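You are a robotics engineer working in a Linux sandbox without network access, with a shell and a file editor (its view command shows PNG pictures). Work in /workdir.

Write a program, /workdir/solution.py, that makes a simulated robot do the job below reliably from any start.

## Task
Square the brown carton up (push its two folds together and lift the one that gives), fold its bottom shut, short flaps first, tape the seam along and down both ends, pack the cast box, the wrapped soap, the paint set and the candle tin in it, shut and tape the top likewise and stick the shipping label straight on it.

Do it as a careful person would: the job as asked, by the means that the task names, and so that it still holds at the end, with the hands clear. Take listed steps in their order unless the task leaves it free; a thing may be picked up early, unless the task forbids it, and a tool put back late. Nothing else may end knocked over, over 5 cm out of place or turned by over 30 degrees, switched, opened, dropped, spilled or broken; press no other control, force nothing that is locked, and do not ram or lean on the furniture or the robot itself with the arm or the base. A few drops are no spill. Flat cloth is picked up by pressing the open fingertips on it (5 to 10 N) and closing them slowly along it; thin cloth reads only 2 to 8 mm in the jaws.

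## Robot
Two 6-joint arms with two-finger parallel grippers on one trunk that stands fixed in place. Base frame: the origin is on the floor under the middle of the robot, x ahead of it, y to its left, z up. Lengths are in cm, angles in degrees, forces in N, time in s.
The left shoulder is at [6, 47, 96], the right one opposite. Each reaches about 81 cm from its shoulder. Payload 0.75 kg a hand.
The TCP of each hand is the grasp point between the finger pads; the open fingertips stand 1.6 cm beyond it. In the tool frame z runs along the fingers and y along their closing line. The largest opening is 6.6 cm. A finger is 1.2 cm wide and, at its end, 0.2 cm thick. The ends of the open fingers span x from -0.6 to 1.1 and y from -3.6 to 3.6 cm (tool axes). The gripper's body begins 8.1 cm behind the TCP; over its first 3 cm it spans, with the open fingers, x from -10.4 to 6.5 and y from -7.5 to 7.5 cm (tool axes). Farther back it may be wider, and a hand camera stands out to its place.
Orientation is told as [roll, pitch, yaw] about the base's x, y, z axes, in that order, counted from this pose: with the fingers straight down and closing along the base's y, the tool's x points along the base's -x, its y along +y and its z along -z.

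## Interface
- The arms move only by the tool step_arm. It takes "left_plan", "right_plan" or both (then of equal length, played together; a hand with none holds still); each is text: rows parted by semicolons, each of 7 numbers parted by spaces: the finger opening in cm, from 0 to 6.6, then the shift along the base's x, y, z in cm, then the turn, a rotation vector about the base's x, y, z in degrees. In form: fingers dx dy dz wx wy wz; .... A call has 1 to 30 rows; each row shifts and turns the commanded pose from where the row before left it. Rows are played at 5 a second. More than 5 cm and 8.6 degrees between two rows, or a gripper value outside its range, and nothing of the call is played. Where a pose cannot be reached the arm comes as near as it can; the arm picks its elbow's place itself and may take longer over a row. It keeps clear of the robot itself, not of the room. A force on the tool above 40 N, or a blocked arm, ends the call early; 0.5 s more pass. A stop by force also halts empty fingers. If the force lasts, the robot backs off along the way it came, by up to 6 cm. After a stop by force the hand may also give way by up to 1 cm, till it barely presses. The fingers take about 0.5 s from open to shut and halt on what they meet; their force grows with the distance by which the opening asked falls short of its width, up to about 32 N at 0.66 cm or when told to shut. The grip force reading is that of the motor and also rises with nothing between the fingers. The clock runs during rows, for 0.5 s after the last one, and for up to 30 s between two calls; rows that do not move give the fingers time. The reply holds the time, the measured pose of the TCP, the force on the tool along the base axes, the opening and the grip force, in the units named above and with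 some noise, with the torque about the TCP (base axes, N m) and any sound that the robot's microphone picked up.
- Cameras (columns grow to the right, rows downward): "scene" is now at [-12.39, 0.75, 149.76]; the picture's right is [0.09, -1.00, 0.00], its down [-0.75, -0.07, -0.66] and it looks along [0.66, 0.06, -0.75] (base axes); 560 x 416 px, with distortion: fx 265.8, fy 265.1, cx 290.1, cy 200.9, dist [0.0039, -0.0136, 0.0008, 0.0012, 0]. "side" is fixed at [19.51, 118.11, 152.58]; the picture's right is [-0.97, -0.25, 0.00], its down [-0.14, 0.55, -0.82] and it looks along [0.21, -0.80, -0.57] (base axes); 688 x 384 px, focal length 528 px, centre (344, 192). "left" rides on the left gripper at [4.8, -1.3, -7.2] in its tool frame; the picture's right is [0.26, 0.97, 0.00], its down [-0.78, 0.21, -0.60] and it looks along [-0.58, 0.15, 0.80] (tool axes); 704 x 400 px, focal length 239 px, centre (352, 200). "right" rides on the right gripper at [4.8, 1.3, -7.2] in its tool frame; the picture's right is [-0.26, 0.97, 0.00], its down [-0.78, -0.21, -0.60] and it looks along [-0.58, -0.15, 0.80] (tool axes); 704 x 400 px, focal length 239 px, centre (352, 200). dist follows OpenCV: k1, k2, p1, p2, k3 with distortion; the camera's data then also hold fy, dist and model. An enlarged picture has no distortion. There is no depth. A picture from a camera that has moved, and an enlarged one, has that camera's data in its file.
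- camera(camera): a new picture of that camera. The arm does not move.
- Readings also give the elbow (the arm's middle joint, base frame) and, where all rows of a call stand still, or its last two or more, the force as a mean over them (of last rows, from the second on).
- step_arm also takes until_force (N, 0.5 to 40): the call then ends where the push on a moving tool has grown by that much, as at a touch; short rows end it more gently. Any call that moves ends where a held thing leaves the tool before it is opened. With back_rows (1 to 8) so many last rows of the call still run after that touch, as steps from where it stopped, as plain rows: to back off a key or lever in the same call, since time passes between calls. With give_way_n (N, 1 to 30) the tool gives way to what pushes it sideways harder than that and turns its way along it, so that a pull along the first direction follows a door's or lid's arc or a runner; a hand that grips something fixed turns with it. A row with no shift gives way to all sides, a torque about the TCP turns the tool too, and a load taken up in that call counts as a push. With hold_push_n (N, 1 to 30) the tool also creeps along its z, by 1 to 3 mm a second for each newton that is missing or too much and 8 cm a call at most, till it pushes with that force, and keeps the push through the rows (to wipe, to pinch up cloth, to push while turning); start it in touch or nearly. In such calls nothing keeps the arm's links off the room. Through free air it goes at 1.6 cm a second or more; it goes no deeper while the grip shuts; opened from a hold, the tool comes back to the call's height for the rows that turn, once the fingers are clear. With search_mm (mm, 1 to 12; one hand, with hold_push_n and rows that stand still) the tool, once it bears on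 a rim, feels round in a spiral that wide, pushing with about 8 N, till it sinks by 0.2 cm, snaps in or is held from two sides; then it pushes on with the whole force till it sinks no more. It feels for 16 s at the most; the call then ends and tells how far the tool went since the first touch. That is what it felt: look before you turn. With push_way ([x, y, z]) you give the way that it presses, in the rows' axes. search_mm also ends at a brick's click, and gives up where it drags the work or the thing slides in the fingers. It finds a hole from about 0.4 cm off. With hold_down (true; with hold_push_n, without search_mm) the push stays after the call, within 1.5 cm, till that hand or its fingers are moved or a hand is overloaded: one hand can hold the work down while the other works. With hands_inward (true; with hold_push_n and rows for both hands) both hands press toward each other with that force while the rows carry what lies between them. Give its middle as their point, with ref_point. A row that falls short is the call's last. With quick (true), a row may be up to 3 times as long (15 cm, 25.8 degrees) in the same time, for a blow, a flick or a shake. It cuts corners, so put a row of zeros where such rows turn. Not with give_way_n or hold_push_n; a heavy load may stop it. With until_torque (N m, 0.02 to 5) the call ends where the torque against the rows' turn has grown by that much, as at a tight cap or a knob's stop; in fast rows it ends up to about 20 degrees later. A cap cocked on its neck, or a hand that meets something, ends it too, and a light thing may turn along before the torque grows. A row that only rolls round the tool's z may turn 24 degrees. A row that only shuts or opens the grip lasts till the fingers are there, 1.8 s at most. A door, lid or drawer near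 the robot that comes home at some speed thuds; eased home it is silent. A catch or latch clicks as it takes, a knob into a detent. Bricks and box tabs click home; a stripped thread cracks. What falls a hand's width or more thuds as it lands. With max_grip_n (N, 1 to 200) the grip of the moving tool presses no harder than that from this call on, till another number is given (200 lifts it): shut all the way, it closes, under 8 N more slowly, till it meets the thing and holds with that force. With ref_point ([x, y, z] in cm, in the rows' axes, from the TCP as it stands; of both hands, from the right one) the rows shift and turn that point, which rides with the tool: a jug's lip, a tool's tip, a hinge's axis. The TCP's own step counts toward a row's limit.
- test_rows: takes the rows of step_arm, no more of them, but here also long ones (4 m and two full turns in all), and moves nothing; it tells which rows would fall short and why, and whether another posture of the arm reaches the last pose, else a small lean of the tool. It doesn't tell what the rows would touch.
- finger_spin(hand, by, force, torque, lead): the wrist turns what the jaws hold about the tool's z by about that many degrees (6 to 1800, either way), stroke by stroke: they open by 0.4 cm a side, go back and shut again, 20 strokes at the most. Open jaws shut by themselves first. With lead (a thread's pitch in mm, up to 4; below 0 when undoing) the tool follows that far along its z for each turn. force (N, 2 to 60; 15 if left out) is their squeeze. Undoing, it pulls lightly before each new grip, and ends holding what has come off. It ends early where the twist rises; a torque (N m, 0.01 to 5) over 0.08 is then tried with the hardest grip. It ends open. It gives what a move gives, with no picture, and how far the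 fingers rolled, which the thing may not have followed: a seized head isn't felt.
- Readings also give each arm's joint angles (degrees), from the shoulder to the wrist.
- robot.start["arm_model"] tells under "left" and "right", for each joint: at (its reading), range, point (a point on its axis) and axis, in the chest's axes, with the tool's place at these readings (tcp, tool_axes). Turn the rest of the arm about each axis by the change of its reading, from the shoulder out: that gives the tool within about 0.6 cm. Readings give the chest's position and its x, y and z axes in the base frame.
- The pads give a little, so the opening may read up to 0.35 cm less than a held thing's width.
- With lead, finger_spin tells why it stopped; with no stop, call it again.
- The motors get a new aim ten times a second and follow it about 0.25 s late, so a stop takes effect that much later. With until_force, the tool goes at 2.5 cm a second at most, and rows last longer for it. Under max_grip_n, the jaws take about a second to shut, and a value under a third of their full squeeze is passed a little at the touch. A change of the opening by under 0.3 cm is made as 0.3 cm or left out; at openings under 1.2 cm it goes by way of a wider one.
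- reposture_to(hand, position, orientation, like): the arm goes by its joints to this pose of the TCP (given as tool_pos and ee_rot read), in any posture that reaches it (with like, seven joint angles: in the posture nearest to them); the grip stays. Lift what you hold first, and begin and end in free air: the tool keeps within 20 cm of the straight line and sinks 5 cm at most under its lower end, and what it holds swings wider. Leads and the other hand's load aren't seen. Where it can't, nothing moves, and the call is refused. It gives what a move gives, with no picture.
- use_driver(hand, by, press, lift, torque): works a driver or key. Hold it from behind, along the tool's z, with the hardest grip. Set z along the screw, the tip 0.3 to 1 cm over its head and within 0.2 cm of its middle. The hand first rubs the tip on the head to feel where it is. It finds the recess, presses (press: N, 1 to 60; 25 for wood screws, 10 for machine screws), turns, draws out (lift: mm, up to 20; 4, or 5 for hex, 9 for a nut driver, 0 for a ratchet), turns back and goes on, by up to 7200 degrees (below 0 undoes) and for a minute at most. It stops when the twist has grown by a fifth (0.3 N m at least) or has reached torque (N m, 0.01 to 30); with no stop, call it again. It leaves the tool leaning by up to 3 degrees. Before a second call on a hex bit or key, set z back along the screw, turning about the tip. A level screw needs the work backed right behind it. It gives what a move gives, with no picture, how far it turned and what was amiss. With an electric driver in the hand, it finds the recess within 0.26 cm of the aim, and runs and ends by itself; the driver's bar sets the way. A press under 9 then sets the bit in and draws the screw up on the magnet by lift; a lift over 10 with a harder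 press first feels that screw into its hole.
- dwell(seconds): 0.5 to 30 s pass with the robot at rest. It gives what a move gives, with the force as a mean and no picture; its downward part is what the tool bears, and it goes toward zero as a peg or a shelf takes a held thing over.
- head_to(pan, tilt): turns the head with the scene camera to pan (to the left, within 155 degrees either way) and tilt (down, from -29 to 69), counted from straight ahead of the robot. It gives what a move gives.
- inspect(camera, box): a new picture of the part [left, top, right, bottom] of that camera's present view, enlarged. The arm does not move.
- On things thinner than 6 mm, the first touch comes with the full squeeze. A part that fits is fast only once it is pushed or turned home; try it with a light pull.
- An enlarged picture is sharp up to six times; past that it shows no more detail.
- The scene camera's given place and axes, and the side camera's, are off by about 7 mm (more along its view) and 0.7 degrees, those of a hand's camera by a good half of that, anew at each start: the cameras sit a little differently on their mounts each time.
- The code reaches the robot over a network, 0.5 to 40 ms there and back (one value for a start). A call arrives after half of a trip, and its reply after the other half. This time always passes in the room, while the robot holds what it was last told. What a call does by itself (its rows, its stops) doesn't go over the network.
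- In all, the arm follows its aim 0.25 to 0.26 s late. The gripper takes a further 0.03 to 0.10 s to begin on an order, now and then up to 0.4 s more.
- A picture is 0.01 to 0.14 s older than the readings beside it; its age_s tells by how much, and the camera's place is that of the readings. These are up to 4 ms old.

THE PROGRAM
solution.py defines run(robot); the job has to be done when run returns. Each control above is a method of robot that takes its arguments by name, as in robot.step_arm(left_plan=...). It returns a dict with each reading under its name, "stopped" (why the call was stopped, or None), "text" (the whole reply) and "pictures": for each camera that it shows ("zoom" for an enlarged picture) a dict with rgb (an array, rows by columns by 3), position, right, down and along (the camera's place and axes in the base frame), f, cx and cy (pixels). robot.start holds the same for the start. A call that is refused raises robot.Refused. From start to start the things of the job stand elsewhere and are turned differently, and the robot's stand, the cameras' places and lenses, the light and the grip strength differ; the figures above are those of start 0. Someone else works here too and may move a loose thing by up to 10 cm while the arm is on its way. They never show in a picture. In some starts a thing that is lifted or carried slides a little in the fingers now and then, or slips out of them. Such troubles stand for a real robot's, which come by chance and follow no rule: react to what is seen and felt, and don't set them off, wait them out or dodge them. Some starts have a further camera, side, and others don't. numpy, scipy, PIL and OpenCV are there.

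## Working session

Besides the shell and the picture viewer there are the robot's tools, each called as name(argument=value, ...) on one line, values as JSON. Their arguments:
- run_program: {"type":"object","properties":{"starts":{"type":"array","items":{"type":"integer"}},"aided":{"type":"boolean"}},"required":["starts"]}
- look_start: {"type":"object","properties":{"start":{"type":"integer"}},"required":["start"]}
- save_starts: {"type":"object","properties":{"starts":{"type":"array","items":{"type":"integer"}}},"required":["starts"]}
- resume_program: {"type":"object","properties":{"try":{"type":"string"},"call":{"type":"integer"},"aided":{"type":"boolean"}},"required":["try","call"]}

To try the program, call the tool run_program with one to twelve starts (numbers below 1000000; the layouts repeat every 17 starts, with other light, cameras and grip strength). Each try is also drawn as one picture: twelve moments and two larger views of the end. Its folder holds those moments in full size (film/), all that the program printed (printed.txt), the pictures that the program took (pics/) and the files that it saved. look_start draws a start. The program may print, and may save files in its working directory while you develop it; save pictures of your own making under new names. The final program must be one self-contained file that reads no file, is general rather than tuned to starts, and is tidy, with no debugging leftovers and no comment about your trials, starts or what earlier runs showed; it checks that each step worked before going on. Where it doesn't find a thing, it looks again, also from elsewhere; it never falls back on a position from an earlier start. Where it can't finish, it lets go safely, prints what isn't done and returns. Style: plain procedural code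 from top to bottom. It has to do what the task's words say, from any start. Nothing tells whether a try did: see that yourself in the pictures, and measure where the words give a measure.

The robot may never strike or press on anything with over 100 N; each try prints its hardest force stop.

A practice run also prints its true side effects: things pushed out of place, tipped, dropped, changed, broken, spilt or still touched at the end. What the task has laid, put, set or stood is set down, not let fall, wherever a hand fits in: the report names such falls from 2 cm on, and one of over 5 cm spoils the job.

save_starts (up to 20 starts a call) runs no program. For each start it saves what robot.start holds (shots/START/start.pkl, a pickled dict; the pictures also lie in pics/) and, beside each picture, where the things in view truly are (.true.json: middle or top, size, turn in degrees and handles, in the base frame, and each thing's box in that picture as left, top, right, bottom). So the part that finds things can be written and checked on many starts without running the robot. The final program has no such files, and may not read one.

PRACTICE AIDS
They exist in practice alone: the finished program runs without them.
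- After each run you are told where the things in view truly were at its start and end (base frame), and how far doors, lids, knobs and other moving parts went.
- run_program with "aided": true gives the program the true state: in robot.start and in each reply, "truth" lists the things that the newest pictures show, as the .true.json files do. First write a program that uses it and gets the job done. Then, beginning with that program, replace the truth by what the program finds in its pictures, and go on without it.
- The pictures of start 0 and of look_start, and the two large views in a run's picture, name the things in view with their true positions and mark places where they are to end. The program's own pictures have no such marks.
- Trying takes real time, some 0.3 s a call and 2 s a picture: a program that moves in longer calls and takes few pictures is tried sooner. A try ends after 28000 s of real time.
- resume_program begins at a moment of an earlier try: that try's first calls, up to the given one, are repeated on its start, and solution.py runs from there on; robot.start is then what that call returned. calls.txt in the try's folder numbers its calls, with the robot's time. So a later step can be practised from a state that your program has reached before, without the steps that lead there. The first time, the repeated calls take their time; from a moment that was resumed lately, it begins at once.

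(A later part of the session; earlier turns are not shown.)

```bash
cd /workdir && for r in 091_start273 091_start275 095_start409 095_start350 095_start408 095_start410 095_start412 095_start415 095_start424; do echo "== $r $(grep ' cal ' runs/$r/log.txt | cut -c1-200)"; awk '/== 2 /{f=1} /== 3 /{f=0} f' runs/$r/log.txt | awk '/tube (2[0-9]|3[0-9]|4[0-9])/{g=1} g' | grep -vE "chose|risen\?" | head -7 | cut -c1-180; done; awk '/== 2 /{f=1} /== 3 /{f=0} f' runs/091_start273/log.txt | tail -12 | cut -c1-180
```

```text
== 091_start273  26 cal [ 0.58  0.56 -0.33 -0.42 -0.06  0.24  0.42 -0.01  0.17 -3.01  0.77 -0.55 -0.29 -0.06  0.1   2.32 -1.61  5.26] miss 0.08 [0.44 0.47 0.48 0.68]
 52   tube 38 err [0.03 0.5  0.47] 0.97  | (42.1,-10.1,74.2) -61 0
 55 down l(37.1,1.4,74.6) e(0.1,-0.2,0.6) F(-8,9,13) w0.0 r(52.7,-28.8,83.8) e(-0.3,-0.0,0.0) F(3,0,2) lw=33 | (42.1,-10.1,74.2) -61 0
 57 in l(37.1,1.4,74.6) e(0.1,-0.1,0.1) F(0,-2,2) w0.0 r(51.0,-26.1,83.2) e(-0.3,-0.2,-0.6) F(11,2,-2) lw=37 | (41.8,-9.5,74.2) -61 0
 58 arc l e(-0.0,-0.0,-0.1) F(4,-4,-2) w0.0 r e(-0.1,-0.3,-0.3) F(11,1,2) lw=52 | (41.8,-9.4,74.5) -61 2
 59 risen l e(-0.1,0.1,-0.1) F(-4,5,4) w0.0 r e(0.3,-0.2,1.3) F(-5,-6,1) lw=92 | (42.5,-10.3,74.5) -60 2
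 60 left r e(0.2,0.1,1.2) F(-2,-2,1) lw=35 | (38.4,-1.8,74.2) -61 0
 61 136 r e(-0.1,-0.3,-0.0) F(0,1,3) lw=32 | (38.2,-1.5,74.2) -62 0
== 091_start275  26 cal [-1.32  0.32  1.04  0.1   0.96  0.26  2.16  0.33 -0.02 -4.86 -0.41 -1.36  1.58 -0.2   0.71 -4.05 -0.43  0.59] miss 0.04 [0.27 0.32 0.45 1.98]
 53   tube 38 err [-0.67 -0.07  0.49] 0.96  | (35.3,-15.4,74.2) -79 0
 56 down l(32.9,-3.7,74.3) e(-0.3,-0.4,0.6) F(-8,16,14) w0.0 r(39.2,-37.1,84.1) e(0.2,0.0,0.3) F(1,0,3) lw=34 | (35.3,-15.4,74.2) -79 0
 58 in l(33.0,-3.9,74.3) e(-0.2,-0.5,0.1) F(3,-3,3) w0.0 r(38.6,-33.9,83.9) e(0.2,-0.1,0.1) F(7,-2,-2) lw=40 | (35.3,-15.1,74.2) -79 0
 59 arc l e(-0.2,-0.5,-0.1) F(2,-1,-2) w0.0 r e(0.5,0.0,0.2) F(1,-1,-2) lw=56 | (35.4,-15.1,74.4) -78 1
 60   ! raise_walls<square_up  ['left hand out of reach, approached as far as the arm can: row 13 (row 13: joint 2 at its end (1 is at the shoulder); short by 0.8 cm and 0.0 degree
 60 risen l e(0.0,0.0,0.0) F(-4,7,6) w0.0 r e(0.0,0.0,0.0) F(7,0,-3) lw=54 | (37.3,-23.8,74.3) -85 1
 64   tube 38 err [-0.7  -0.03 -0.05] 0.97  | (37.7,-23.9,74.2) -87 0
== 095_start409  26 cal [-0.27  0.61 -0.08 -0.35  0.11  0.13  0.43 -0.07  0.31 -2.92  0.64 -0.42 -0.27 -0.09  0.03  2.19 -1.22  5.12] miss 0.07 [0.4  0.47 0.49 0.5 ]
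 52   tube 38 err [-0.08  0.49  0.09] 0.98  | (42.2,-10.4,74.2) -62 0
 55 down l(37.3,1.4,74.6) e(0.1,0.1,0.6) F(-10,10,12) w0.0 r(52.5,-29.7,83.9) e(0.0,-0.4,0.1) F(2,1,3) lw=34 | (42.2,-10.4,74.2) -62 0
 57 in l(37.3,1.4,74.6) e(0.0,0.1,0.1) F(1,-2,2) w0.0 r(50.9,-26.8,83.0) e(-0.1,-0.5,-0.8) F(11,2,-1) lw=34 | (41.8,-9.6,74.2) -62 0
 58 arc l e(-0.1,0.3,-0.1) F(5,-4,-3) w0.0 r e(-0.0,-0.4,-0.7) F(11,2,-1) lw=52 | (41.8,-9.4,74.2) -62 0
 59 risen l e(-0.1,0.1,-0.2) F(-5,7,4) w0.0 r e(0.6,-0.4,0.9) F(-2,-4,3) lw=92 | (42.6,-10.5,74.2) -61 0
 60 left r e(0.6,-0.3,0.8) F(-4,-3,4) lw=92 | (42.5,-10.3,74.2) -61 0
 61 136 r e(0.4,-0.4,0.8) F(1,-2,11) lw=135 | (42.8,-11.1,74.2) -61 0
== 095_start350  26 cal [ 0.59 -0.41 -0.53  0.14  0.03 -1.41  0.58  0.12 -0.56  0.4  -0.17 -2.64  0.25 -0.13  0.26 -2.31  1.98  1.26] miss 0.05 [0.08 0.09 0.15 0.15]
 66   tube 34 err [-0.12 -0.32 -1.32] 0.92  | (32.8,-12.8,74.2) -87 0
 69 down l(33.5,-1.3,74.5) e(0.1,-0.4,0.5) F(-4,4,6) w0.0 r(33.5,-35.8,83.2) e(0.1,0.0,0.2) F(1,0,4) lw=34 | (32.8,-12.8,74.2) -87 0
 71 in l(33.4,-1.3,74.5) e(0.1,-0.4,0.2) F(0,-1,1) w0.0 r(33.5,-32.4,83.3) e(0.3,0.0,0.2) F(-4,-2,2) lw=35 | (32.8,-12.3,74.2) -87 0
 72 arc l e(0.1,-0.4,-0.1) F(5,-4,-1) w0.0 r e(0.8,-0.1,0.1) F(0,-1,-4) lw=56 | (33.0,-12.4,74.4) -86 1
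 73 risen l e(0.3,-0.0,-0.2) F(-3,8,4) w0.0 r e(0.8,-0.0,0.8) F(-2,-4,11) lw=96 | (33.2,-13.2,74.2) -86 0
 74 left r e(0.8,0.2,0.8) F(-4,-2,9) lw=97 | (33.2,-13.2,74.2) -86 0
 75 136 r e(0.9,-0.0,1.0) F(-6,-10,17) lw=135 | (33.6,-13.3,74.2) -86 0
== 095_start408  26 cal [-0.04 -0.03 -1.03 -0.11 -0.58 -0.02 -1.23 -0.19  0.41  3.02  1.42  1.36 -0.95 -0.16  0.24  2.21  1.47 -0.49] miss 0.05 [0.08 0.09 0.14 0.38]
 44   tube 34 err [-0.24  0.07  0.37] 0.95  | (44.8,-1.4,74.2) -82 0
 47 down l(43.7,10.8,74.4) e(-0.0,-0.1,0.4) F(-9,8,13) w0.0 r(47.5,-23.6,83.0) e(-0.3,0.2,-0.1) F(1,1,3) lw=33 | (44.8,-1.4,74.2) -82 0
 49 in l(43.8,10.8,74.4) e(-0.0,-0.1,0.2) F(-2,2,5) w0.0 r(47.2,-20.4,83.0) e(-0.1,-0.1,-0.0) F(-7,-4,1) lw=34 | (44.7,-0.7,74.2) -82 0
 50 arc l e(-0.1,-0.1,-0.1) F(6,-3,-2) w0.0 r e(0.1,-0.1,-0.1) F(-6,-4,-0) lw=53 | (44.8,-0.7,74.5) -81 1
 51 risen l e(0.3,0.4,-0.1) F(-5,6,4) w0.0 r e(0.5,-0.0,0.7) F(-6,-7,6) lw=94 | (45.3,-1.4,74.2) -81 0
 52 left r e(0.5,0.2,0.7) F(-4,-5,6) lw=95 | (45.3,-1.4,74.2) -81 0
 53 136 r e(0.1,0.0,0.8) F(-9,-10,9) lw=135 | (45.4,-1.6,74.2) -81 0
== 095_start410  26 cal [-1.49 -0.37  0.1   0.11  0.38  1.31 -0.82 -0.16 -0.27  0.55  1.23  0.89  1.52 -0.18 -0.31 -2.81 -1.12 -1.78] miss 0.06 [0.15 0.16 0.2  0.25]
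 44   tube 38 err [-0.06  0.06  0.96] 0.95  | (35.4,-1.3,74.2) -101 0
 47 down l(38.4,10.4,74.4) e(-0.0,-0.2,0.6) F(-10,11,14) w0.0 r(31.6,-22.9,83.9) e(0.1,0.0,0.1) F(1,0,3) lw=35 rw=35 | (35.4,-1.3,74.2) -101 0
 49 in l(38.6,10.3,74.4) e(0.1,-0.3,0.1) F(2,-2,3) w0.0 r(32.2,-19.5,83.8) e(0.1,0.2,-0.0) F(-3,-4,1) lw=39 rw=39 | (35.4,-1.1,74.2) -101 0
 50 arc l e(0.1,-0.0,-0.1) F(2,1,-2) w0.0 r e(0.5,0.3,0.5) F(-5,-9,6) lw=55 rw=55 | (35.6,-1.0,74.6) -100 2
 51 risen l e(0.8,0.7,-0.2) F(2,6,6) w0.0 r e(0.7,0.4,1.0) F(-3,-5,11) lw=95 rw=95 | (35.3,-4.0,74.2) -101 0
 52 left r e(0.7,0.6,1.0) F(-2,-4,10) lw=95 rw=95 | (35.3,-4.0,74.2) -101 0
 53 136 r e(0.4,0.2,1.1) F(-7,-12,16) lw=135 rw=135 | (35.1,-4.5,74.2) -101 0
== 095_start412  26 cal [ 1.02  0.47 -0.59  0.41  0.81 -0.2   1.72  0.33  0.02 -3.94 -0.78 -2.84  0.64  0.15 -0.12 -1.53 -0.12 -0.31] miss 0.06 [0.16 0.21 0.22 0.32]
 52   tube 34 err [0.26 0.2  0.33] 0.91  | (31.8,7.6,74.2) -89 0
 55 down l(32.8,19.8,74.3) e(-0.0,-0.2,0.5) F(-12,12,19) w0.0 r(32.5,-14.7,83.3) e(-0.1,0.1,0.3) F(0,1,2) lw=34 | (31.8,7.6,74.2) -89 0
 57 in l(32.8,19.8,74.3) e(0.0,-0.2,0.2) F(-1,1,-0) w0.0 r(32.4,-11.3,83.3) e(-0.1,0.1,0.2) F(-3,-4,2) lw=35 | (31.8,8.2,74.2) -89 0
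 58 arc l e(0.2,-0.1,-0.2) F(5,-3,-6) w0.0 r e(0.3,0.1,0.1) F(-5,-7,-0) lw=55 | (32.0,8.2,74.4) -88 1
 59 risen l e(0.5,0.4,-0.1) F(1,2,8) w0.0 r e(0.5,0.3,0.7) F(-3,-6,5) lw=95 | (32.5,-1.2,74.2) -88 0
 60 left r e(0.5,0.4,0.7) F(-3,-5,6) lw=96 | (32.5,-1.2,74.2) -88 0
 61 136 r e(0.1,0.1,0.8) F(-5,-10,10) lw=135 | (32.4,-1.5,74.2) -88 0
== 095_start415  26 cal [-0.03 -0.88 -0.17 -0.33  0.18  0.87 -0.67 -0.16  0.28  0.22  0.78 -3.65  1.27  0.05 -0.09 -1.74 -1.65 -1.64] miss 0.04 [0.08 0.09 0.1  0.96]
 52   tube 34 err [0.15 0.32 1.71] 0.99 rw=32 | (38.8,-6.5,74.2) -95 0
 55 down l(40.6,5.7,74.2) e(-0.0,-0.3,0.5) F(-5,8,9) w0.0 r(37.6,-28.8,83.2) e(-0.0,0.1,0.1) F(1,-1,2) lw=32 rw=32 | (38.8,-6.5,74.2) -95 0
 57 in l(40.6,5.7,74.2) e(-0.0,-0.3,0.2) F(2,-3,2) w0.0 r(38.0,-25.3,83.2) e(0.1,0.1,0.1) F(-4,-3,2) lw=35 rw=35 | (38.9,-6.0,74.2) -95 0
 58 arc l e(-0.0,-0.2,-0.2) F(4,-2,-1) w0.0 r e(0.5,-0.0,0.2) F(-6,-6,3) lw=55 rw=55 | (39.0,-6.1,74.5) -94 2
 59 risen l e(0.5,0.6,-0.1) F(-1,6,6) w0.0 r e(0.9,0.2,0.8) F(-3,-5,7) lw=94 rw=94 | (39.3,-6.2,74.2) -94 0
 60 left r e(0.9,0.3,0.8) F(-2,-4,7) lw=94 rw=94 | (39.3,-6.2,74.2) -94 0
 61 136 r e(0.4,0.0,0.9) F(-6,-9,14) lw=135 rw=135 | (39.1,-6.8,74.2) -93 0
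== 095_start424  26 cal [ 0.63  0.34 -0.95  1.18  0.89  0.06 -0.03  0.08  0.17 -0.45  2.69  3.12 -0.95 -0.3   0.52  2.96  2.02 -2.63] miss 0.04 [0.07 0.08 0.08 0.08]
 44   tube 34 err [-0.68  0.3  -0.06] 0.99  | (37.5,-3.0,74.2) -67 0
 47 down l(32.8,8.7,74.2) e(-0.1,-0.2,0.4) F(-7,11,14) w0.0 r(45.1,-23.6,83.1) e(-0.6,-0.1,0.0) F(1,1,2) lw=33 | (37.5,-3.0,74.2) -67 0
 49 in l(32.9,8.7,74.2) e(-0.1,-0.2,0.2) F(-3,2,1) w0.0 r(43.9,-20.7,82.9) e(-0.4,-0.2,-0.2) F(4,1,-1) lw=34 | (37.3,-2.5,74.2) -67 0
 50 arc l e(-0.1,-0.2,-0.1) F(1,-0,-2) w0.0 r e(-0.0,-0.2,-0.0) F(-1,-3,-2) lw=54 | (37.5,-2.5,74.5) -67 2
 51 risen l e(0.3,0.4,-0.1) F(0,3,7) w0.0 r e(0.3,-0.1,0.7) F(-3,-6,6) lw=94 | (37.9,-2.9,74.2) -83 0
 52 left r e(0.3,0.1,0.7) F(-3,-4,6) lw=94 | (37.9,-2.9,74.2) -83 0
 53 136 r e(-0.0,-0.1,0.8) F(-6,-9,9) lw=135 | (38.0,-3.4,74.2) -83 0
165 arc l e(-0.0,-0.3,-0.1) F(4,-4,-0) w0.0 r e(0.2,-0.6,0.3) F(13,-0,6) lw=47 | (43.5,-7.1,75.1) -56 5
166 risen l e(-0.4,0.1,-0.2) F(-5,8,11) w0.0 r e(2.2,-2.4,3.0) F(15,-13,22) lw=68 | (43.8,-6.9,76.0) -54 10
170   tube 38 err [-0.06  0.47  1.29] 0.97  | (43.7,-7.1,74.2) -56 0
170   chose (array([43.64, -6.63, 35.29]), array([45.38, -9.08,  5.29]), -2) room 1.0
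173 down l(35.0,2.0,74.6) e(0.0,-0.2,0.6) F(-7,10,12) w0.0 r(56.2,-24.6,83.8) e(-0.2,0.0,-0.0) F(4,0,3) lw=34 | (43.7,-7.1,74.2) -56 0
175 in l(35.0,2.0,74.6) e(0.0,-0.2,0.1) F(2,-2,2) w0.0 r(54.1,-22.1,82.8) e(-0.3,-0.3,-1.0) F(16,4,-0) lw=36 | (43.3,-6.6,74.2) -56 0
176 arc l e(-0.2,0.0,-0.1) F(3,-4,-1) w0.0 r e(0.0,-0.3,-0.5) F(13,4,2) lw=50 | (43.2,-6.4,74.6) -55 2
177 risen l e(0.6,0.5,-0.1) F(-4,7,5) w0.0 r e(0.7,-0.4,1.2) F(-4,-4,2) lw=90 | (45.9,-9.4,74.4) -83 1
178 left r e(0.4,-0.0,0.8) F(-3,-3,6) lw=94 | (45.8,-9.6,74.2) -84 0
179 136 r e(-0.1,-0.0,0.8) F(-8,-8,7) lw=135 | (45.8,-10.1,74.2) -84 0
179   chose [45.38 -9.08  5.29] room 1.2
185   tube 90 err [0.34 0.84 0.28] 0.95  | (45.9,-10.3,74.2) -83 0
```

```bash
cd /workdir && cat dev/src/70_flaps.py && grep -n "shut_and_tape" -A60 dev/src/80_tape.py | sed -n 1,120p
```

```text
# ---------------------------------------------------------------- the standing carton
# Its place has u toward the robot and v to the right. Flap angles count inward from upright.
BOTTOM_UP, UPRIGHT = 90.85, 83.4  # heights of the short flaps' hinges
STANDING = sheet(22.6, 15.6, (TABLE + 0.5, TABLE + 9.5))


def carton_shape(angles):
    shape = [("brown", cuboid(22.4, 15.5, TABLE, angles["hinge"] + 0.45))]
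    for name, axis, side in (("short", 0, 1), ("short", 0, -1), ("left", 1, -1), ("right", 1, 1)):
        c, s = cos_sin(angles[name])
        if c > 0.3:
            corners = np.array([(side * ((11.15, 7.7)[axis] - r * s), w * (7.4, 11.0)[axis], angles["hinge"] + 0.35 * axis + r * c)
                                for r in (-2, FLAP) for w in (-1, 1)])
            shape.append(("brown", corners[:, (axis, 1 - axis, 2)]))
    return shape


def carton_block(place):
    corners = np.vstack([corners for _, corners in carton_shape(S.flaps)])
    low, high = corners.min(axis=0), corners.max(axis=0)
    return across(place, (low[1] + high[1]) / 2), 11.3, (high[1] - low[1]) / 2, high[2]


def note_carton(place=None, **flaps):
    S.flaps.update(flaps)
    S.carton = S.carton if place is None else np.array(place, float)
    S.blocks["carton"], S.standing = carton_block(S.carton), True


def find_carton(cm, degrees):
    place, fit = locate(view(spot(S.carton, 0, 0, TABLE + 9), 17 + cm), carton_shape(S.flaps), S.carton, cm, degrees)
    log('  carton', place, true_carton(place), '%.2f' % fit, flaps())  #dev
    return place, fit


def follow_carton():
    """Look how far the carton has slid under the hands."""
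    place, fit = find_carton(2, 6)
    if fit > 0.7:
        note_carton(place)


def see_carton(*other_flaps):
    """Look for the carton with the hands out of the way, first where and as it should be."""
    park()
    found = []
    for cm, degrees in ((3, 8), (14, 45), (20, 90)):
        picture = view(spot(S.carton, 0, 0, TABLE + 10), 18 + cm)
        for angles in (S.flaps, *[S.flaps | other for other in other_flaps]):
            found.append((*locate(picture, carton_shape(angles), S.carton, cm, degrees), angles))
            log('  carton', found[-1][0], true_carton(found[-1][0]), '%.2f' % found[-1][1], *list(angles.values())[1:], flaps())  #dev
        place, fit, angles = max(found, key=lambda one: one[1])
        if fit > 0.88:
            break
    if fit < 0.75:
        raise Trouble("the carton does not stand as it should")
    note_carton(place, **angles)
    check_things()


def moved(a, b):
    return np.hypot(*(a - b)[:2]) > 1.3 or abs(wrap(a[2] - b[2], 180)) > 5


def come_to_carton(poses_at):
    """Bring the hands to poses at the carton and look again from there, as it may have been moved meanwhile."""
    before = S.carton
    travel(**poses_at(before))
    if moved(find_carton(11, 15)[0], before):
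        see_carton()
        travel(**poses_at(S.carton))


def pinching(place, up=0):
    """The right hand on the right flap; but a carton that is open at both ends shears, and takes a hand on each short flap."""
    if S.flaps["hinge"] == UPRIGHT or S.flaps["short"] > 80:
        return {"right": (spot(place, 0, HALF_WIDTH, S.flaps["hinge"] + 4.2 + up), lean(place[2] + 180, 90))}
    hands = {}
    for h, s in SIDE.items():
        for dip in range(70, 111, 8):
            hands[h] = spot(place, s * HALF_LENGTH, 0, BOTTOM_UP + 3 + up), lean(place[2] + 90 * s, dip)
            if stretch(h, hands[h]) < 58.5:
                break
    return hands


def way_room(place, least):
    """The room for shifting the carton to a place."""
    way = np.linspace(S.carton, place, 6)
    return least_of(least, lambda: place[0] - S.table_x[0] - 7, lambda: floor_room(STANDING, way[2:]) + 0.5,
                    lambda: slack([pinching(p, 1) for p in way[2::3]] + [pinching(place, 6.5)], least))


def shift_carton(place, meanwhile=None):
    """Take the carton to a place: two hands carry it, one slides it."""
    hands = list(pinching(place))
    if "left" not in hands:
        park("left")
    S.width.update({h: OPEN for h in hands})
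    come_to_carton(lambda p: pinching(p, 6.5))
    move(**pinching(S.carton), cm=1.5)
    for h in hands:
        jaws(force=12 if h == "left" else 22, **{h: 0})  # the left pads give where the hands' dips change unlike
    st('pinched', *hands)  #dev
    way = [pinching(p, 1.2 * (len(hands) - 1)) for p in np.linspace(S.carton, place, 9)]
    press(**per_hand(way + [pinching(place)]), cm=1, degrees=4)
    st('shifted', *hands)  #dev
    note_carton(place)
    if meanwhile:
        meanwhile()
    jaws(**{h: 4 for h in hands})
    move(**pinching(place, 6.5), cm=2)
    see_carton()


def place_for(room_of, headings):
    """A place where some work has room and to which the carton can be slid."""
    options = [(0, S.carton)] + [(0.7 + 0.3 * cost, place) for cost, place in places_near(S.carton, headings)]
    return choose(options, lambda place, least: least_of(least, lambda: room_of(place, least), lambda: way_room(place, least)))[0]


def bring_carton(room_of, headings):
    for _ in range(3):
        place = place_for(room_of, headings)
        if not moved(place, S.carton):
            return
        shift_carton(place)


# ---------------------------------------------------------------- folding the flaps
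def at_short_flaps(place, angle, reach_out=3.4):
    """Open hands astride the end walls, the inner fingers on the short flaps."""
    c, s = cos_sin(angle)
    radius = np.interp(angle, (60, 130), (5.5, 4.5))
    return {h: (spot(place, side * (HALF_LENGTH - radius * s + reach_out), 1.5 * side, S.flaps["hinge"] + radius * c),
                lean(place[2] + 90 * side, 76)) for h, side in SIDE.items()}


def over_long_flap(angle):
    """Distance from the seam and height of a fingertip on a long flap."""
    c, s = cos_sin(angle)
    gap = 0.2 + 0.85 * abs(cos_sin(angle - 45)[1])
    return HALF_WIDTH - 6 * s + gap * c, S.flaps["hinge"] + 0.35 + 6 * c + gap * s


def at_long_flap(place, h, angle):
    v, z = over_long_flap(angle)
    return spot(place, 0, -SIDE[h] * v, z), lean(place[2] + 90 * SIDE[h], 45)


def bracing(place):
    return spot(place, 0, -8.4, UPRIGHT - 1), lean(place[2] + 90, 45)


def holding_seam(place, angle):
    """The left hand at the near end, one finger on the left flap; when that is shut the other is on the right one."""
    v, z = over_long_flap(angle)
    return spot(place, 7.5, 1.6 - v, z), lean(place[2] + 180, 55)


def folding_room(place, least):
    steps = [{h: at_long_flap(place, h, angle) for h in HANDS} for angle in (105, 40, -25)]
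    steps += [at_short_flaps(place, angle) for angle in (-20, 130)] + [{"left": holding_seam(place, a)} for a in (20, 105)]
    return slack(steps, least - 0.5) + 0.5


def crease_short_flaps(first):
    """Fold both short flaps in from an angle and pinch them against the end walls, so that they stay down."""
    S.width.update(left=OPEN, right=OPEN)
    come_to_carton(lambda place: raised(at_short_flaps(place, first), 6))
    swept = (move(**at_short_flaps(S.carton, first), cm=1.5)
             and press(**per_hand([at_short_flaps(S.carton, angle) for angle in range(first + 10, 131, 10)]), cm=1.1)
             and max(np.linalg.norm(behind(h)) for h in HANDS) < 1.5)
    st('130')  #dev
    if swept:
        for width, reach_out in ((4.5, 2.6), (2.6, 2.8), (1, 3.0)):
            S.width.update(left=width, right=width)
            press(**raised(at_short_flaps(S.carton, 130, reach_out), -0.5), cm=0.2, max_grip_n=20)
        ask("dwell", seconds=3)
        st('creased')  #dev
        S.width.update(left=OPEN, right=OPEN)
        press(**raised(at_short_flaps(S.carton, 130, 1.8), -0.3), cm=0.3, max_grip_n=200)
    move(**raised(at_short_flaps(S.carton, 130, 1.8), 14), cm=1.8)
    note_carton(short=95 if swept else 40)
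    return swept


def fold_long_flaps():
    """Fold both long flaps and leave the left hand on the seam; tells whether they have come down."""
    def arc(h, first=-25):
        return [at_long_flap(S.carton, h, angle) for angle in (*range(first, 106, 10), 108)]

    def outside(place):
        return {h: shifted(at_long_flap(place, h, min(-25, S.flaps[h] - 20)), rz(place[2]) @ (0, -2.5 * SIDE[h], 1)) for h in HANDS}

    def is_down(h):
        return np.all(np.abs(where(h)[0] - at_long_flap(S.carton, h, 93)[0]) < (2.8, 2.8, 0.95))

    S.width.update(left=OPEN, right=OPEN)
    come_to_carton(outside)
    if S.flaps["hinge"] == UPRIGHT:  # the spread flap is too soft to stand against the other one
        move(left=bracing(S.carton), right=arc("right")[0], cm=1.2)
        press(right=arc("right"), cm=1.1)
        st('right', pos=True)  #dev
        if is_down("right"):
            press(left=arc("left", -45), cm=1.1)
    else:
        move(**{h: arc(h)[0] for h in HANDS}, cm=1.2)
        press(**{h: arc(h) for h in HANDS}, cm=1.1)
    st('long', pos=True)  #dev
    if not all(is_down(h) for h in HANDS):
        move(**{h: [backed(where(h), 9), shifted(backed(where(h), 11), 4 * UP)] for h in HANDS}, cm=1.5)
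        note_carton(short=70, **{h: 10 for h in HANDS if S.flaps[h] >= 0})
        return False
    press(left=[at_long_flap(S.carton, "left", angle) for angle in range(90, -1, -10)], cm=1.3)
    S.width["left"] = 3.2
    move(left=[shifted(S.goal["left"], rz(S.carton[2]) @ (2, -3, 5)), shifted(holding_seam(S.carton, 10), 5 * UP),
               holding_seam(S.carton, 10)])
    press(left=[holding_seam(S.carton, angle) for angle in range(20, 111, 10)], cm=1)
    move(right=shifted(where("right"), rz(S.carton[2]) @ (0, 5, 7)), cm=1.5)
    st('held', 'left', pos=True)  #dev
    if where("left")[0][2] > S.flaps["hinge"] + 1.9:
        back_off({"left": 9 * UP})
        note_carton(left=50, right=50)
        return False
    note_carton(left=90, right=90)
    S.busy = {"left"}
    follow_carton()
    return True


def fold_shut(room_of):
    for first in (-20, -40, -40, -40):
        if max(S.flaps["left"], S.flaps["right"]) < 30:
            bring_carton(room_of, range(145, 176, 5))
        if (S.flaps["short"] > 80 or crease_short_flaps(first)) and fold_long_flaps():
            return
        see_carton({"short": 0}, {"left": 0, "right": 0}, {"left": 50, "right": 50})
    raise Trouble("the flaps do not fold shut")


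257:def shut_and_tape(room_of):
258-    """Fold the upper flaps shut and tape them, again where the tape has gaps."""
259-    ends = np.zeros(2, bool)
260-    for _ in range(4):
261-        if S.flaps["left"] == S.flaps["right"] == 90:
262-            S.width["left"] = OPEN
263-            come_to_carton(lambda place: {"left": shifted(pinning(place), 7 * UP)})
264-            pin_carton()
265-            S.busy = {"left"}
266-        else:
267-            fold_shut(room_of)
268-        ends |= tape_seam()
269-        see_carton({"left": 50}, {"right": 50}, {"left": 50, "right": 50}, {"left": 10, "right": 10})
270-        taped = all(tape_seen(S.flaps["hinge"]))
271-        if S.flaps["left"] == S.flaps["right"] == 90 and ends.all() and taped:
272-            return
273-    if min(S.flaps["left"], S.flaps["right"]) < 90:
274-        raise Trouble("the tape does not hold the flaps")
275-    S.doubts.append("the tape may have gaps")
276-
277-
```

```bash
cd /workdir && cat dev/src/60_square.py
```

```text
# ---------------------------------------------------------------- squaring the carton up
HALF_LENGTH, HALF_WIDTH, FLAP = 11.1, 7.65, 7.4
FLAT = sheet(24.4, 37.2, (TABLE + 0.5,), v=-7.5)
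TUBE = sheet(24.4, 22.6, (TABLE + 0.5, TABLE + 8))
OVERHANG = np.array([(u, side * (11.3 + d), TABLE + d) for u in np.linspace(-12, 12, 7) for d in (2, 4, 7) for side in (1, -1)])


def across(place, v):
    return np.r_[spot(place, 0, v, 0)[:2], place[2]]


def tube_shape(angle):
    """The lying carton, its side walls risen by an angle."""
    c, s = cos_sin(angle)
    return [("brown", np.vstack([cuboid(24.4, 22.3, TABLE, TABLE), cuboid(24.4, 22.3, *[TABLE + 0.3 + 15.1 * s] * 2, v=-15 * c)]))]


def see_tube(near, cm, degrees):
    """Find the lying carton; tells the angle at which its side walls stand."""
    picture = view(spot(near, 0, -5, TABLE + 5), 19 + cm)
    fits = []
    for angle in (2, *range(10, 50, 4), *range(50, 99, 8)):
        place, fit = locate(picture, tube_shape(angle), near, cm, degrees)
        sharpness = edge_fit(picture, *edge_points(picture, tube_shape(angle), place, False), place[None])[0]
        fits.append((fit + sharpness, fit, angle, place))
    _, fit, angle, place = max(fits, key=lambda found: found[0])
    log('  tube', angle, true_error('flat carton', place), '%.2f' % fit, flaps())  #dev
    if fit < 0.75:
        raise Trouble("I do not find the carton")
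    c, s = cos_sin(angle)
    S.carton, S.blocks["carton"] = place, (across(place, -7.5 * c), 12.3, 11.3 + 7.5 * c, TABLE + 1 + 15.1 * s)
    return angle


def at_left_fold(place, u, dip=68, gap=0):
    return spot(place, u, 11.4 + gap, TABLE + 0.6 * cos_sin(dip)[0]), lean(min(place[2] - 90, -92), dip)


def under_right_fold(place, angle, gap=0):
    c, s = cos_sin(angle)
    radius = np.interp(angle, (0, 20), (14.4, 13.9))
    return (spot(place, 0, -11.3 - radius * c - 1.6 * gap, TABLE + 0.3 + radius * s),
            lean(place[2] + 90, np.interp(angle, (30, 75), (60, 47))))


def astride_right_fold(place, angle, gap=0):
    """One finger behind the upper edge of the side wall; the other comes down on the upper wall."""
    c, s = cos_sin(angle)
    radius, dip = np.interp(angle, (55, 80), (15.4, 14.5)), np.interp(angle, (35, 60), (55, 74))
    R = lean(place[2] + 90, dip, 90)
    v = -11.3 - radius * c + 1.85 / np.tan(np.radians(max(dip, angle))) - 2.6 * gap
    return spot(place, 0, v, TABLE - 1.45 + radius * s) + R[:, 1] * OPEN / 2, R


def side_flaps(place, dip, tipped, out=0):
    """The hands on the tube's two near side flaps, with the tube tipped up about its far edge."""
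    c, s = cos_sin(tipped)
    return {h: backed((spot(place, 12.2 - 22.6 * c + 11.3 * s, HALF_LENGTH * SIDE[h], TABLE + 22.6 * s + 11.3 * c),
                       lean(place[2], dip)), out) for h in HANDS}


def to_side_flaps(place):
    return [raised(side_flaps(place, 32, 0, out), up) for out, up in ((4.5, 2.5), (3.5, 0.3), (0, 0))]


def dragging(place, h):
    return {h: (spot(place, 0, -7.5 + 3 * SIDE[h], TABLE + 0.6), lean(place[2] + 45 * SIDE[h], 90))}


def plan_squaring(risen, right_hand, may_drag):
    """Where to drag the flat carton, where to steer it while its walls rise, and where along its fold the left hand goes."""
    def room_of(option, least):
        flat, tube, u = option
        return least_of(least, lambda: flat[0] - S.table_x[0] - 7, lambda: floor_room(TUBE, [tube]) + 0.5,
                        lambda: 2 * floor_room(FLAT, np.linspace(S.carton, flat, 5)[2:]) + 1 if flat is not S.carton else 9,
                        lambda: floor_room(OVERHANG, [tube]) + 1,
                        lambda: slack([{"left": at_left_fold(flat, u, gap=1), "right": right_hand(flat, risen, 1)},
                                       {"left": at_left_fold(tube, u, 41), "right": astride_right_fold(tube, 136)},
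                                       {"left": at_left_fold(tube, u, 54), "right": astride_right_fold(tube, 28, 1)}], least, left=0),
                        lambda: slack(to_side_flaps(across(tube, 6)), least),
                        lambda: max(slack([dragging(p, h) for p in (S.carton, flat)]) for h in HANDS) + 1)

    flats = [(0, S.carton)] + [(cost + 0.6, place) for cost, place in places_near(S.carton, (S.carton[2],))
                               if may_drag and np.hypot(*(place - S.carton)[:2]) > 2]
    steers = [(0.015 * abs(slide) + 0.008 * abs(by) + 0.03 * abs(u - 1), slide, by, u) for slide in (0, 3, 6, 9, 12)
              for by in {0, round(5 - S.carton[2])} for u in (1, -2, 3)]
    return choose([(cost + more, (flat, across(flat, -slide) + (0, 0, by), u)) for cost, flat in flats
                   for more, slide, by, u in steers], room_of, 1.2)[0]


def drag_flat_carton(place):
    h = max(HANDS, key=lambda h: slack([dragging(p, h) for p in (S.carton, place)]))
    start, end = dragging(S.carton, h)[h], dragging(place, h)[h]
    way = (end[0] - start[0]) / np.linalg.norm(end[0] - start[0])
    S.width[h] = OPEN
    if travel(**{h: shifted(start, 5 * UP)}) and move(**{h: shifted(start, 1.5 * UP)}) and press(**{h: start}, cm=0.5):
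        st('on', h)  #dev
        press(**{h: shifted(end, 0.5 * way)}, cm=1, hold_push_n=10)
    st('dragged', h)  #dev
    lift(4, h)


def walls_have_risen(place):
    """With the right fold lifted, tells whether the upper wall has come up with it on the left."""
    picture = view(spot(place, 6, -4, TABLE + 10), 12)
    fit = colour_fit(picture, [("brown", grid((9, 10.5), (-7, -5, -3, -1), (TABLE + 12.3,)))], place[None])[0]
    log('  risen? %.2f' % fit, flaps())  #dev
    return fit > 0.6


def raise_walls(place, tube, u, risen, right_hand, hover):
    """Push the folds together and take the right one up till the side walls stand; the left hand must end low."""
    dip = 41 if risen and slack([{"left": at_left_fold(place, u, 41, 1)}], left=0) > 0.5 else 68
    start = {"left": at_left_fold(place, u, dip, 0.8), "right": right_hand(place, risen, 1)}
    S.width.update(left=0, right=OPEN)
    if not (travel(**raised(start, 6)) and move(**raised(start, 1.2))
            and press(shifted(start["left"], -0.45 * UP), shifted(start["right"], -0.45 * UP * (not risen)), cm=0.35)):
        return False
    st('down', pos=True)  #dev
    table = {h: where(h)[0][2] - start[h][0][2] for h in HANDS}
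    up = {"left": table["left"] - 0.15, "right": 0 if risen else table["right"] + hover}
    met, leftward, squeeze, top = across(place, 0.8), rz(place[2])[:, 1], 0, max(risen, 56)

    def hands(at, left_dip, angle):
        fading = np.interp(angle, (36, 56), (1, 0))
        return {"left": shifted(at_left_fold(at, u, left_dip), (up["left"] + 0.3 * (1 - fading)) * UP),
                "right": shifted(right_hand(at, angle), fading * up["right"] * UP + squeeze * max(0, 1 - angle / 56) * leftward)}

    press(hands(met, dip, risen)["left"], [shifted(right_hand(place, risen, gap), up["right"] * UP) for gap in (1, 0.4)], cm=0.5)
    up["right"] -= 0 if risen else behind("right")[2]
    for _ in range(3):
        press(**hands(met, dip, risen), cm=0.5)
        st('in', pos=True)  #dev
        lack = 0.8 - (behind("left") - behind("right")) @ leftward
        if risen or lack < 0.2:
            break
        squeeze += min(1.3 * lack, 0.8)
    arc = [hands(met, dip, angle) for angle in np.linspace(risen, top, 10)]
    for first, last in ((0, 10),) if risen else ((0, 7), (7, 10)):
        if not press(**per_hand(arc[first:last]), cm=1.1, degrees=4):
            return False
        st('arc')  #dev
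        if not risen and (np.linalg.norm(behind("right")) > 2.4 if first == 0 else not walls_have_risen(met)):
            press(**per_hand(arc[last - 1:0:-1] + [raised(start, 1.2)]), cm=1.1, degrees=4)
            return False
    rest = [hands(at, dip, top) for at in np.linspace(met, tube, 4)] + [hands(tube, 41, a) for a in (62, 70, 78, 86, 94)]
    return press(**per_hand(rest), cm=1.1, degrees=4) and np.linalg.norm(behind("right")) < 2.4


def fold_walls_over(tube):
    """Fold the side walls as far as they go, as they spring back by half a right angle; tells where the tube is left."""
    def room_of(place, least):
        return least_of(least, lambda: floor_room(OVERHANG, [place]) + 1, lambda: floor_room(TUBE, [place]) + 0.5,
                        lambda: slack([{"right": astride_right_fold(place, 136)}] + to_side_flaps(place), least) - 0.5)

    press(left=[shifted(backed(S.goal["left"], cm), up * UP) for cm, up in ((3, 0.5), (9, 3), (18, 16))], cm=2.2)
    st('left', 'right')  #dev
    if press(right=[astride_right_fold(tube, angle) for angle in range(96, 137, 5)], cm=1):
        st('136', 'right')  #dev
        tube = choose([(0.03 * abs(tube[1] + v + 4), across(tube, v)) for v in range(0, 13, 2)], room_of, 1.2)[0]
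        press(right=shifted(astride_right_fold(tube, 136), 0.3 * UP), cm=0.8)
        ask("dwell", seconds=9)
        press(right=[shifted(astride_right_fold(tube, angle), up * UP) for angle, up in
                     ((130, 0.8), (120, 1), (110, 1), (100, 1.2), (92, 1.4), (88, 3))], cm=1.3)
    return tube


def square_up():
    near, cm, degrees, drags = (np.mean(S.table_x) - 4, -3, 10), 18, 40, 0
    for hover in (0.27, 0.27, 0.27, 0.6, 0.45, 0.8, 0.1) * 2:
        angle = see_tube(near, cm, degrees)
        if angle > 70:
            return
        risen, right_hand = (angle, astride_right_fold) if angle > 16 else (0, under_right_fold)
        near, tube, u = plan_squaring(risen, right_hand, angle < 8 and drags < 2)
        if near is not S.carton:
            drag_flat_carton(near)
            drags += 1
        else:
            standing, drags = raise_walls(near, tube, u, risen, right_hand, hover), 0
            st('risen', *HANDS)  #dev
            if standing and risen:
                tube = fold_walls_over(tube)
            elif where("right")[0][2] > TABLE + 10:
                press(right=[shifted(right_hand(tube, a, (90 - a) / 60), 0.5 * UP) for a in range(84, 23, -10)], cm=1.5)
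            near, S.blocks["carton"] = tube, (across(tube, -4), 12.3, 17, TABLE + 15.6)
        back_off({h: rz(near[2]) @ (0, 2 * SIDE[h], 4) for h in HANDS if where(h)[0][2] < 92})
        park()
        cm, degrees = 13, 30
    raise Trouble("the carton does not square up")


def standing_up(place, dip, count, lag=34):
    """The tube turns with the hands in the air, comes down on an edge and is tipped the rest of the way."""
    end, tipped = np.r_[spot(place, -19.85, 0, 0)[:2], place[2]], dip - lag
    aloft = [raised(side_flaps(S.carton + (end - S.carton) * t**3, 32 + (dip - 32) * t, tipped * t), min(2.2, 12 * t))
             for t in np.linspace(0, 1, count + 1)[1:]]
    return aloft + [raised(side_flaps(end, dip, angle), 0.4 + 0.2 * max(0, angle - 90)) for angle in np.linspace(tipped, 93, count // 5 + 1)]


def plan_standing():
    def room_of(option, least):
        place, dip = option
        c, s = cos_sin(dip - 43)
        wall = np.array([(-HALF_WIDTH - d * c, v, TABLE + d * s) for d in range(8, 17) for v in (-11.2, 11.2)])
        return least_of(least, lambda: place[0] - S.table_x[0] - 8.5, lambda: clearance(placed(wall, place), [ROOM["deck"]]) + 0.5,
                        lambda: slack(standing_up(place, dip, 5)[::-1], least),
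                        lambda: floor_room(STANDING, [place + (0, 0, 90)]) - 0.5, lambda: slack([pinching(place + (0, 0, 90))]))

    return choose([(cost + 0.03 * (112 - dip), (place, dip)) for cost, place in places_near(S.carton, (0, 10, 20, 30))
                   for dip in (112, 104, 96)], room_of, 1.5)[0]


def tip_up():
    """Take the tube by two flaps and stand it up, the bottom end on top."""
    for _ in range(3):
        place, dip = plan_standing()
        S.width.update(left=4.5, right=4.5)
        way = to_side_flaps(S.carton)
        if travel(**way[0]) and move(**per_hand(way[1:]), cm=1.5):
            jaws(force=14, left=0, right=0)
            st('gripped')  #dev
            if min(opening(h) for h in HANDS) > 0.12:
                break
        jaws(left=4.5, right=4.5)
        move(**way[0])
        park()
        see_tube(S.carton, 13, 30)
    else:
        raise Trouble("I cannot take hold of the carton")
    press(**per_hand(standing_up(place, dip, 20)[:19]), cm=1.6, degrees=4.8)
    st('aloft')  #dev
    for lag in (34, 44, 54):
        press(**per_hand(standing_up(place, dip, 20, lag)[19:]), cm=0.6)
        st('stood')  #dev
        if max(behind(h)[2] for h in HANDS) < 1.1:
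            break
        lift(3, *HANDS)
    jaws(left=3.5, right=3.5)
    move(**{h: (S.goal[h][0] + 6 * UP, lean(place[2], dip - 15)) for h in HANDS})
    note_carton(place + (0, 0, 90))
    park()


def stand_on_end():
    for _ in range(3):
        tip_up()
        picture, lying = view(spot(S.carton, 0, 0, TABLE + 10), 26), S.carton - (0, 0, 90)
        fit = locate(picture, carton_shape(S.flaps), S.carton, 8, 15)[1]
        if fit > 0.88 or fit > locate(picture, tube_shape(90), lying, 14, 15)[1]:
            see_carton()
            return
        S.standing = False
        square_up()
    raise Trouble("the carton does not stand up")
```

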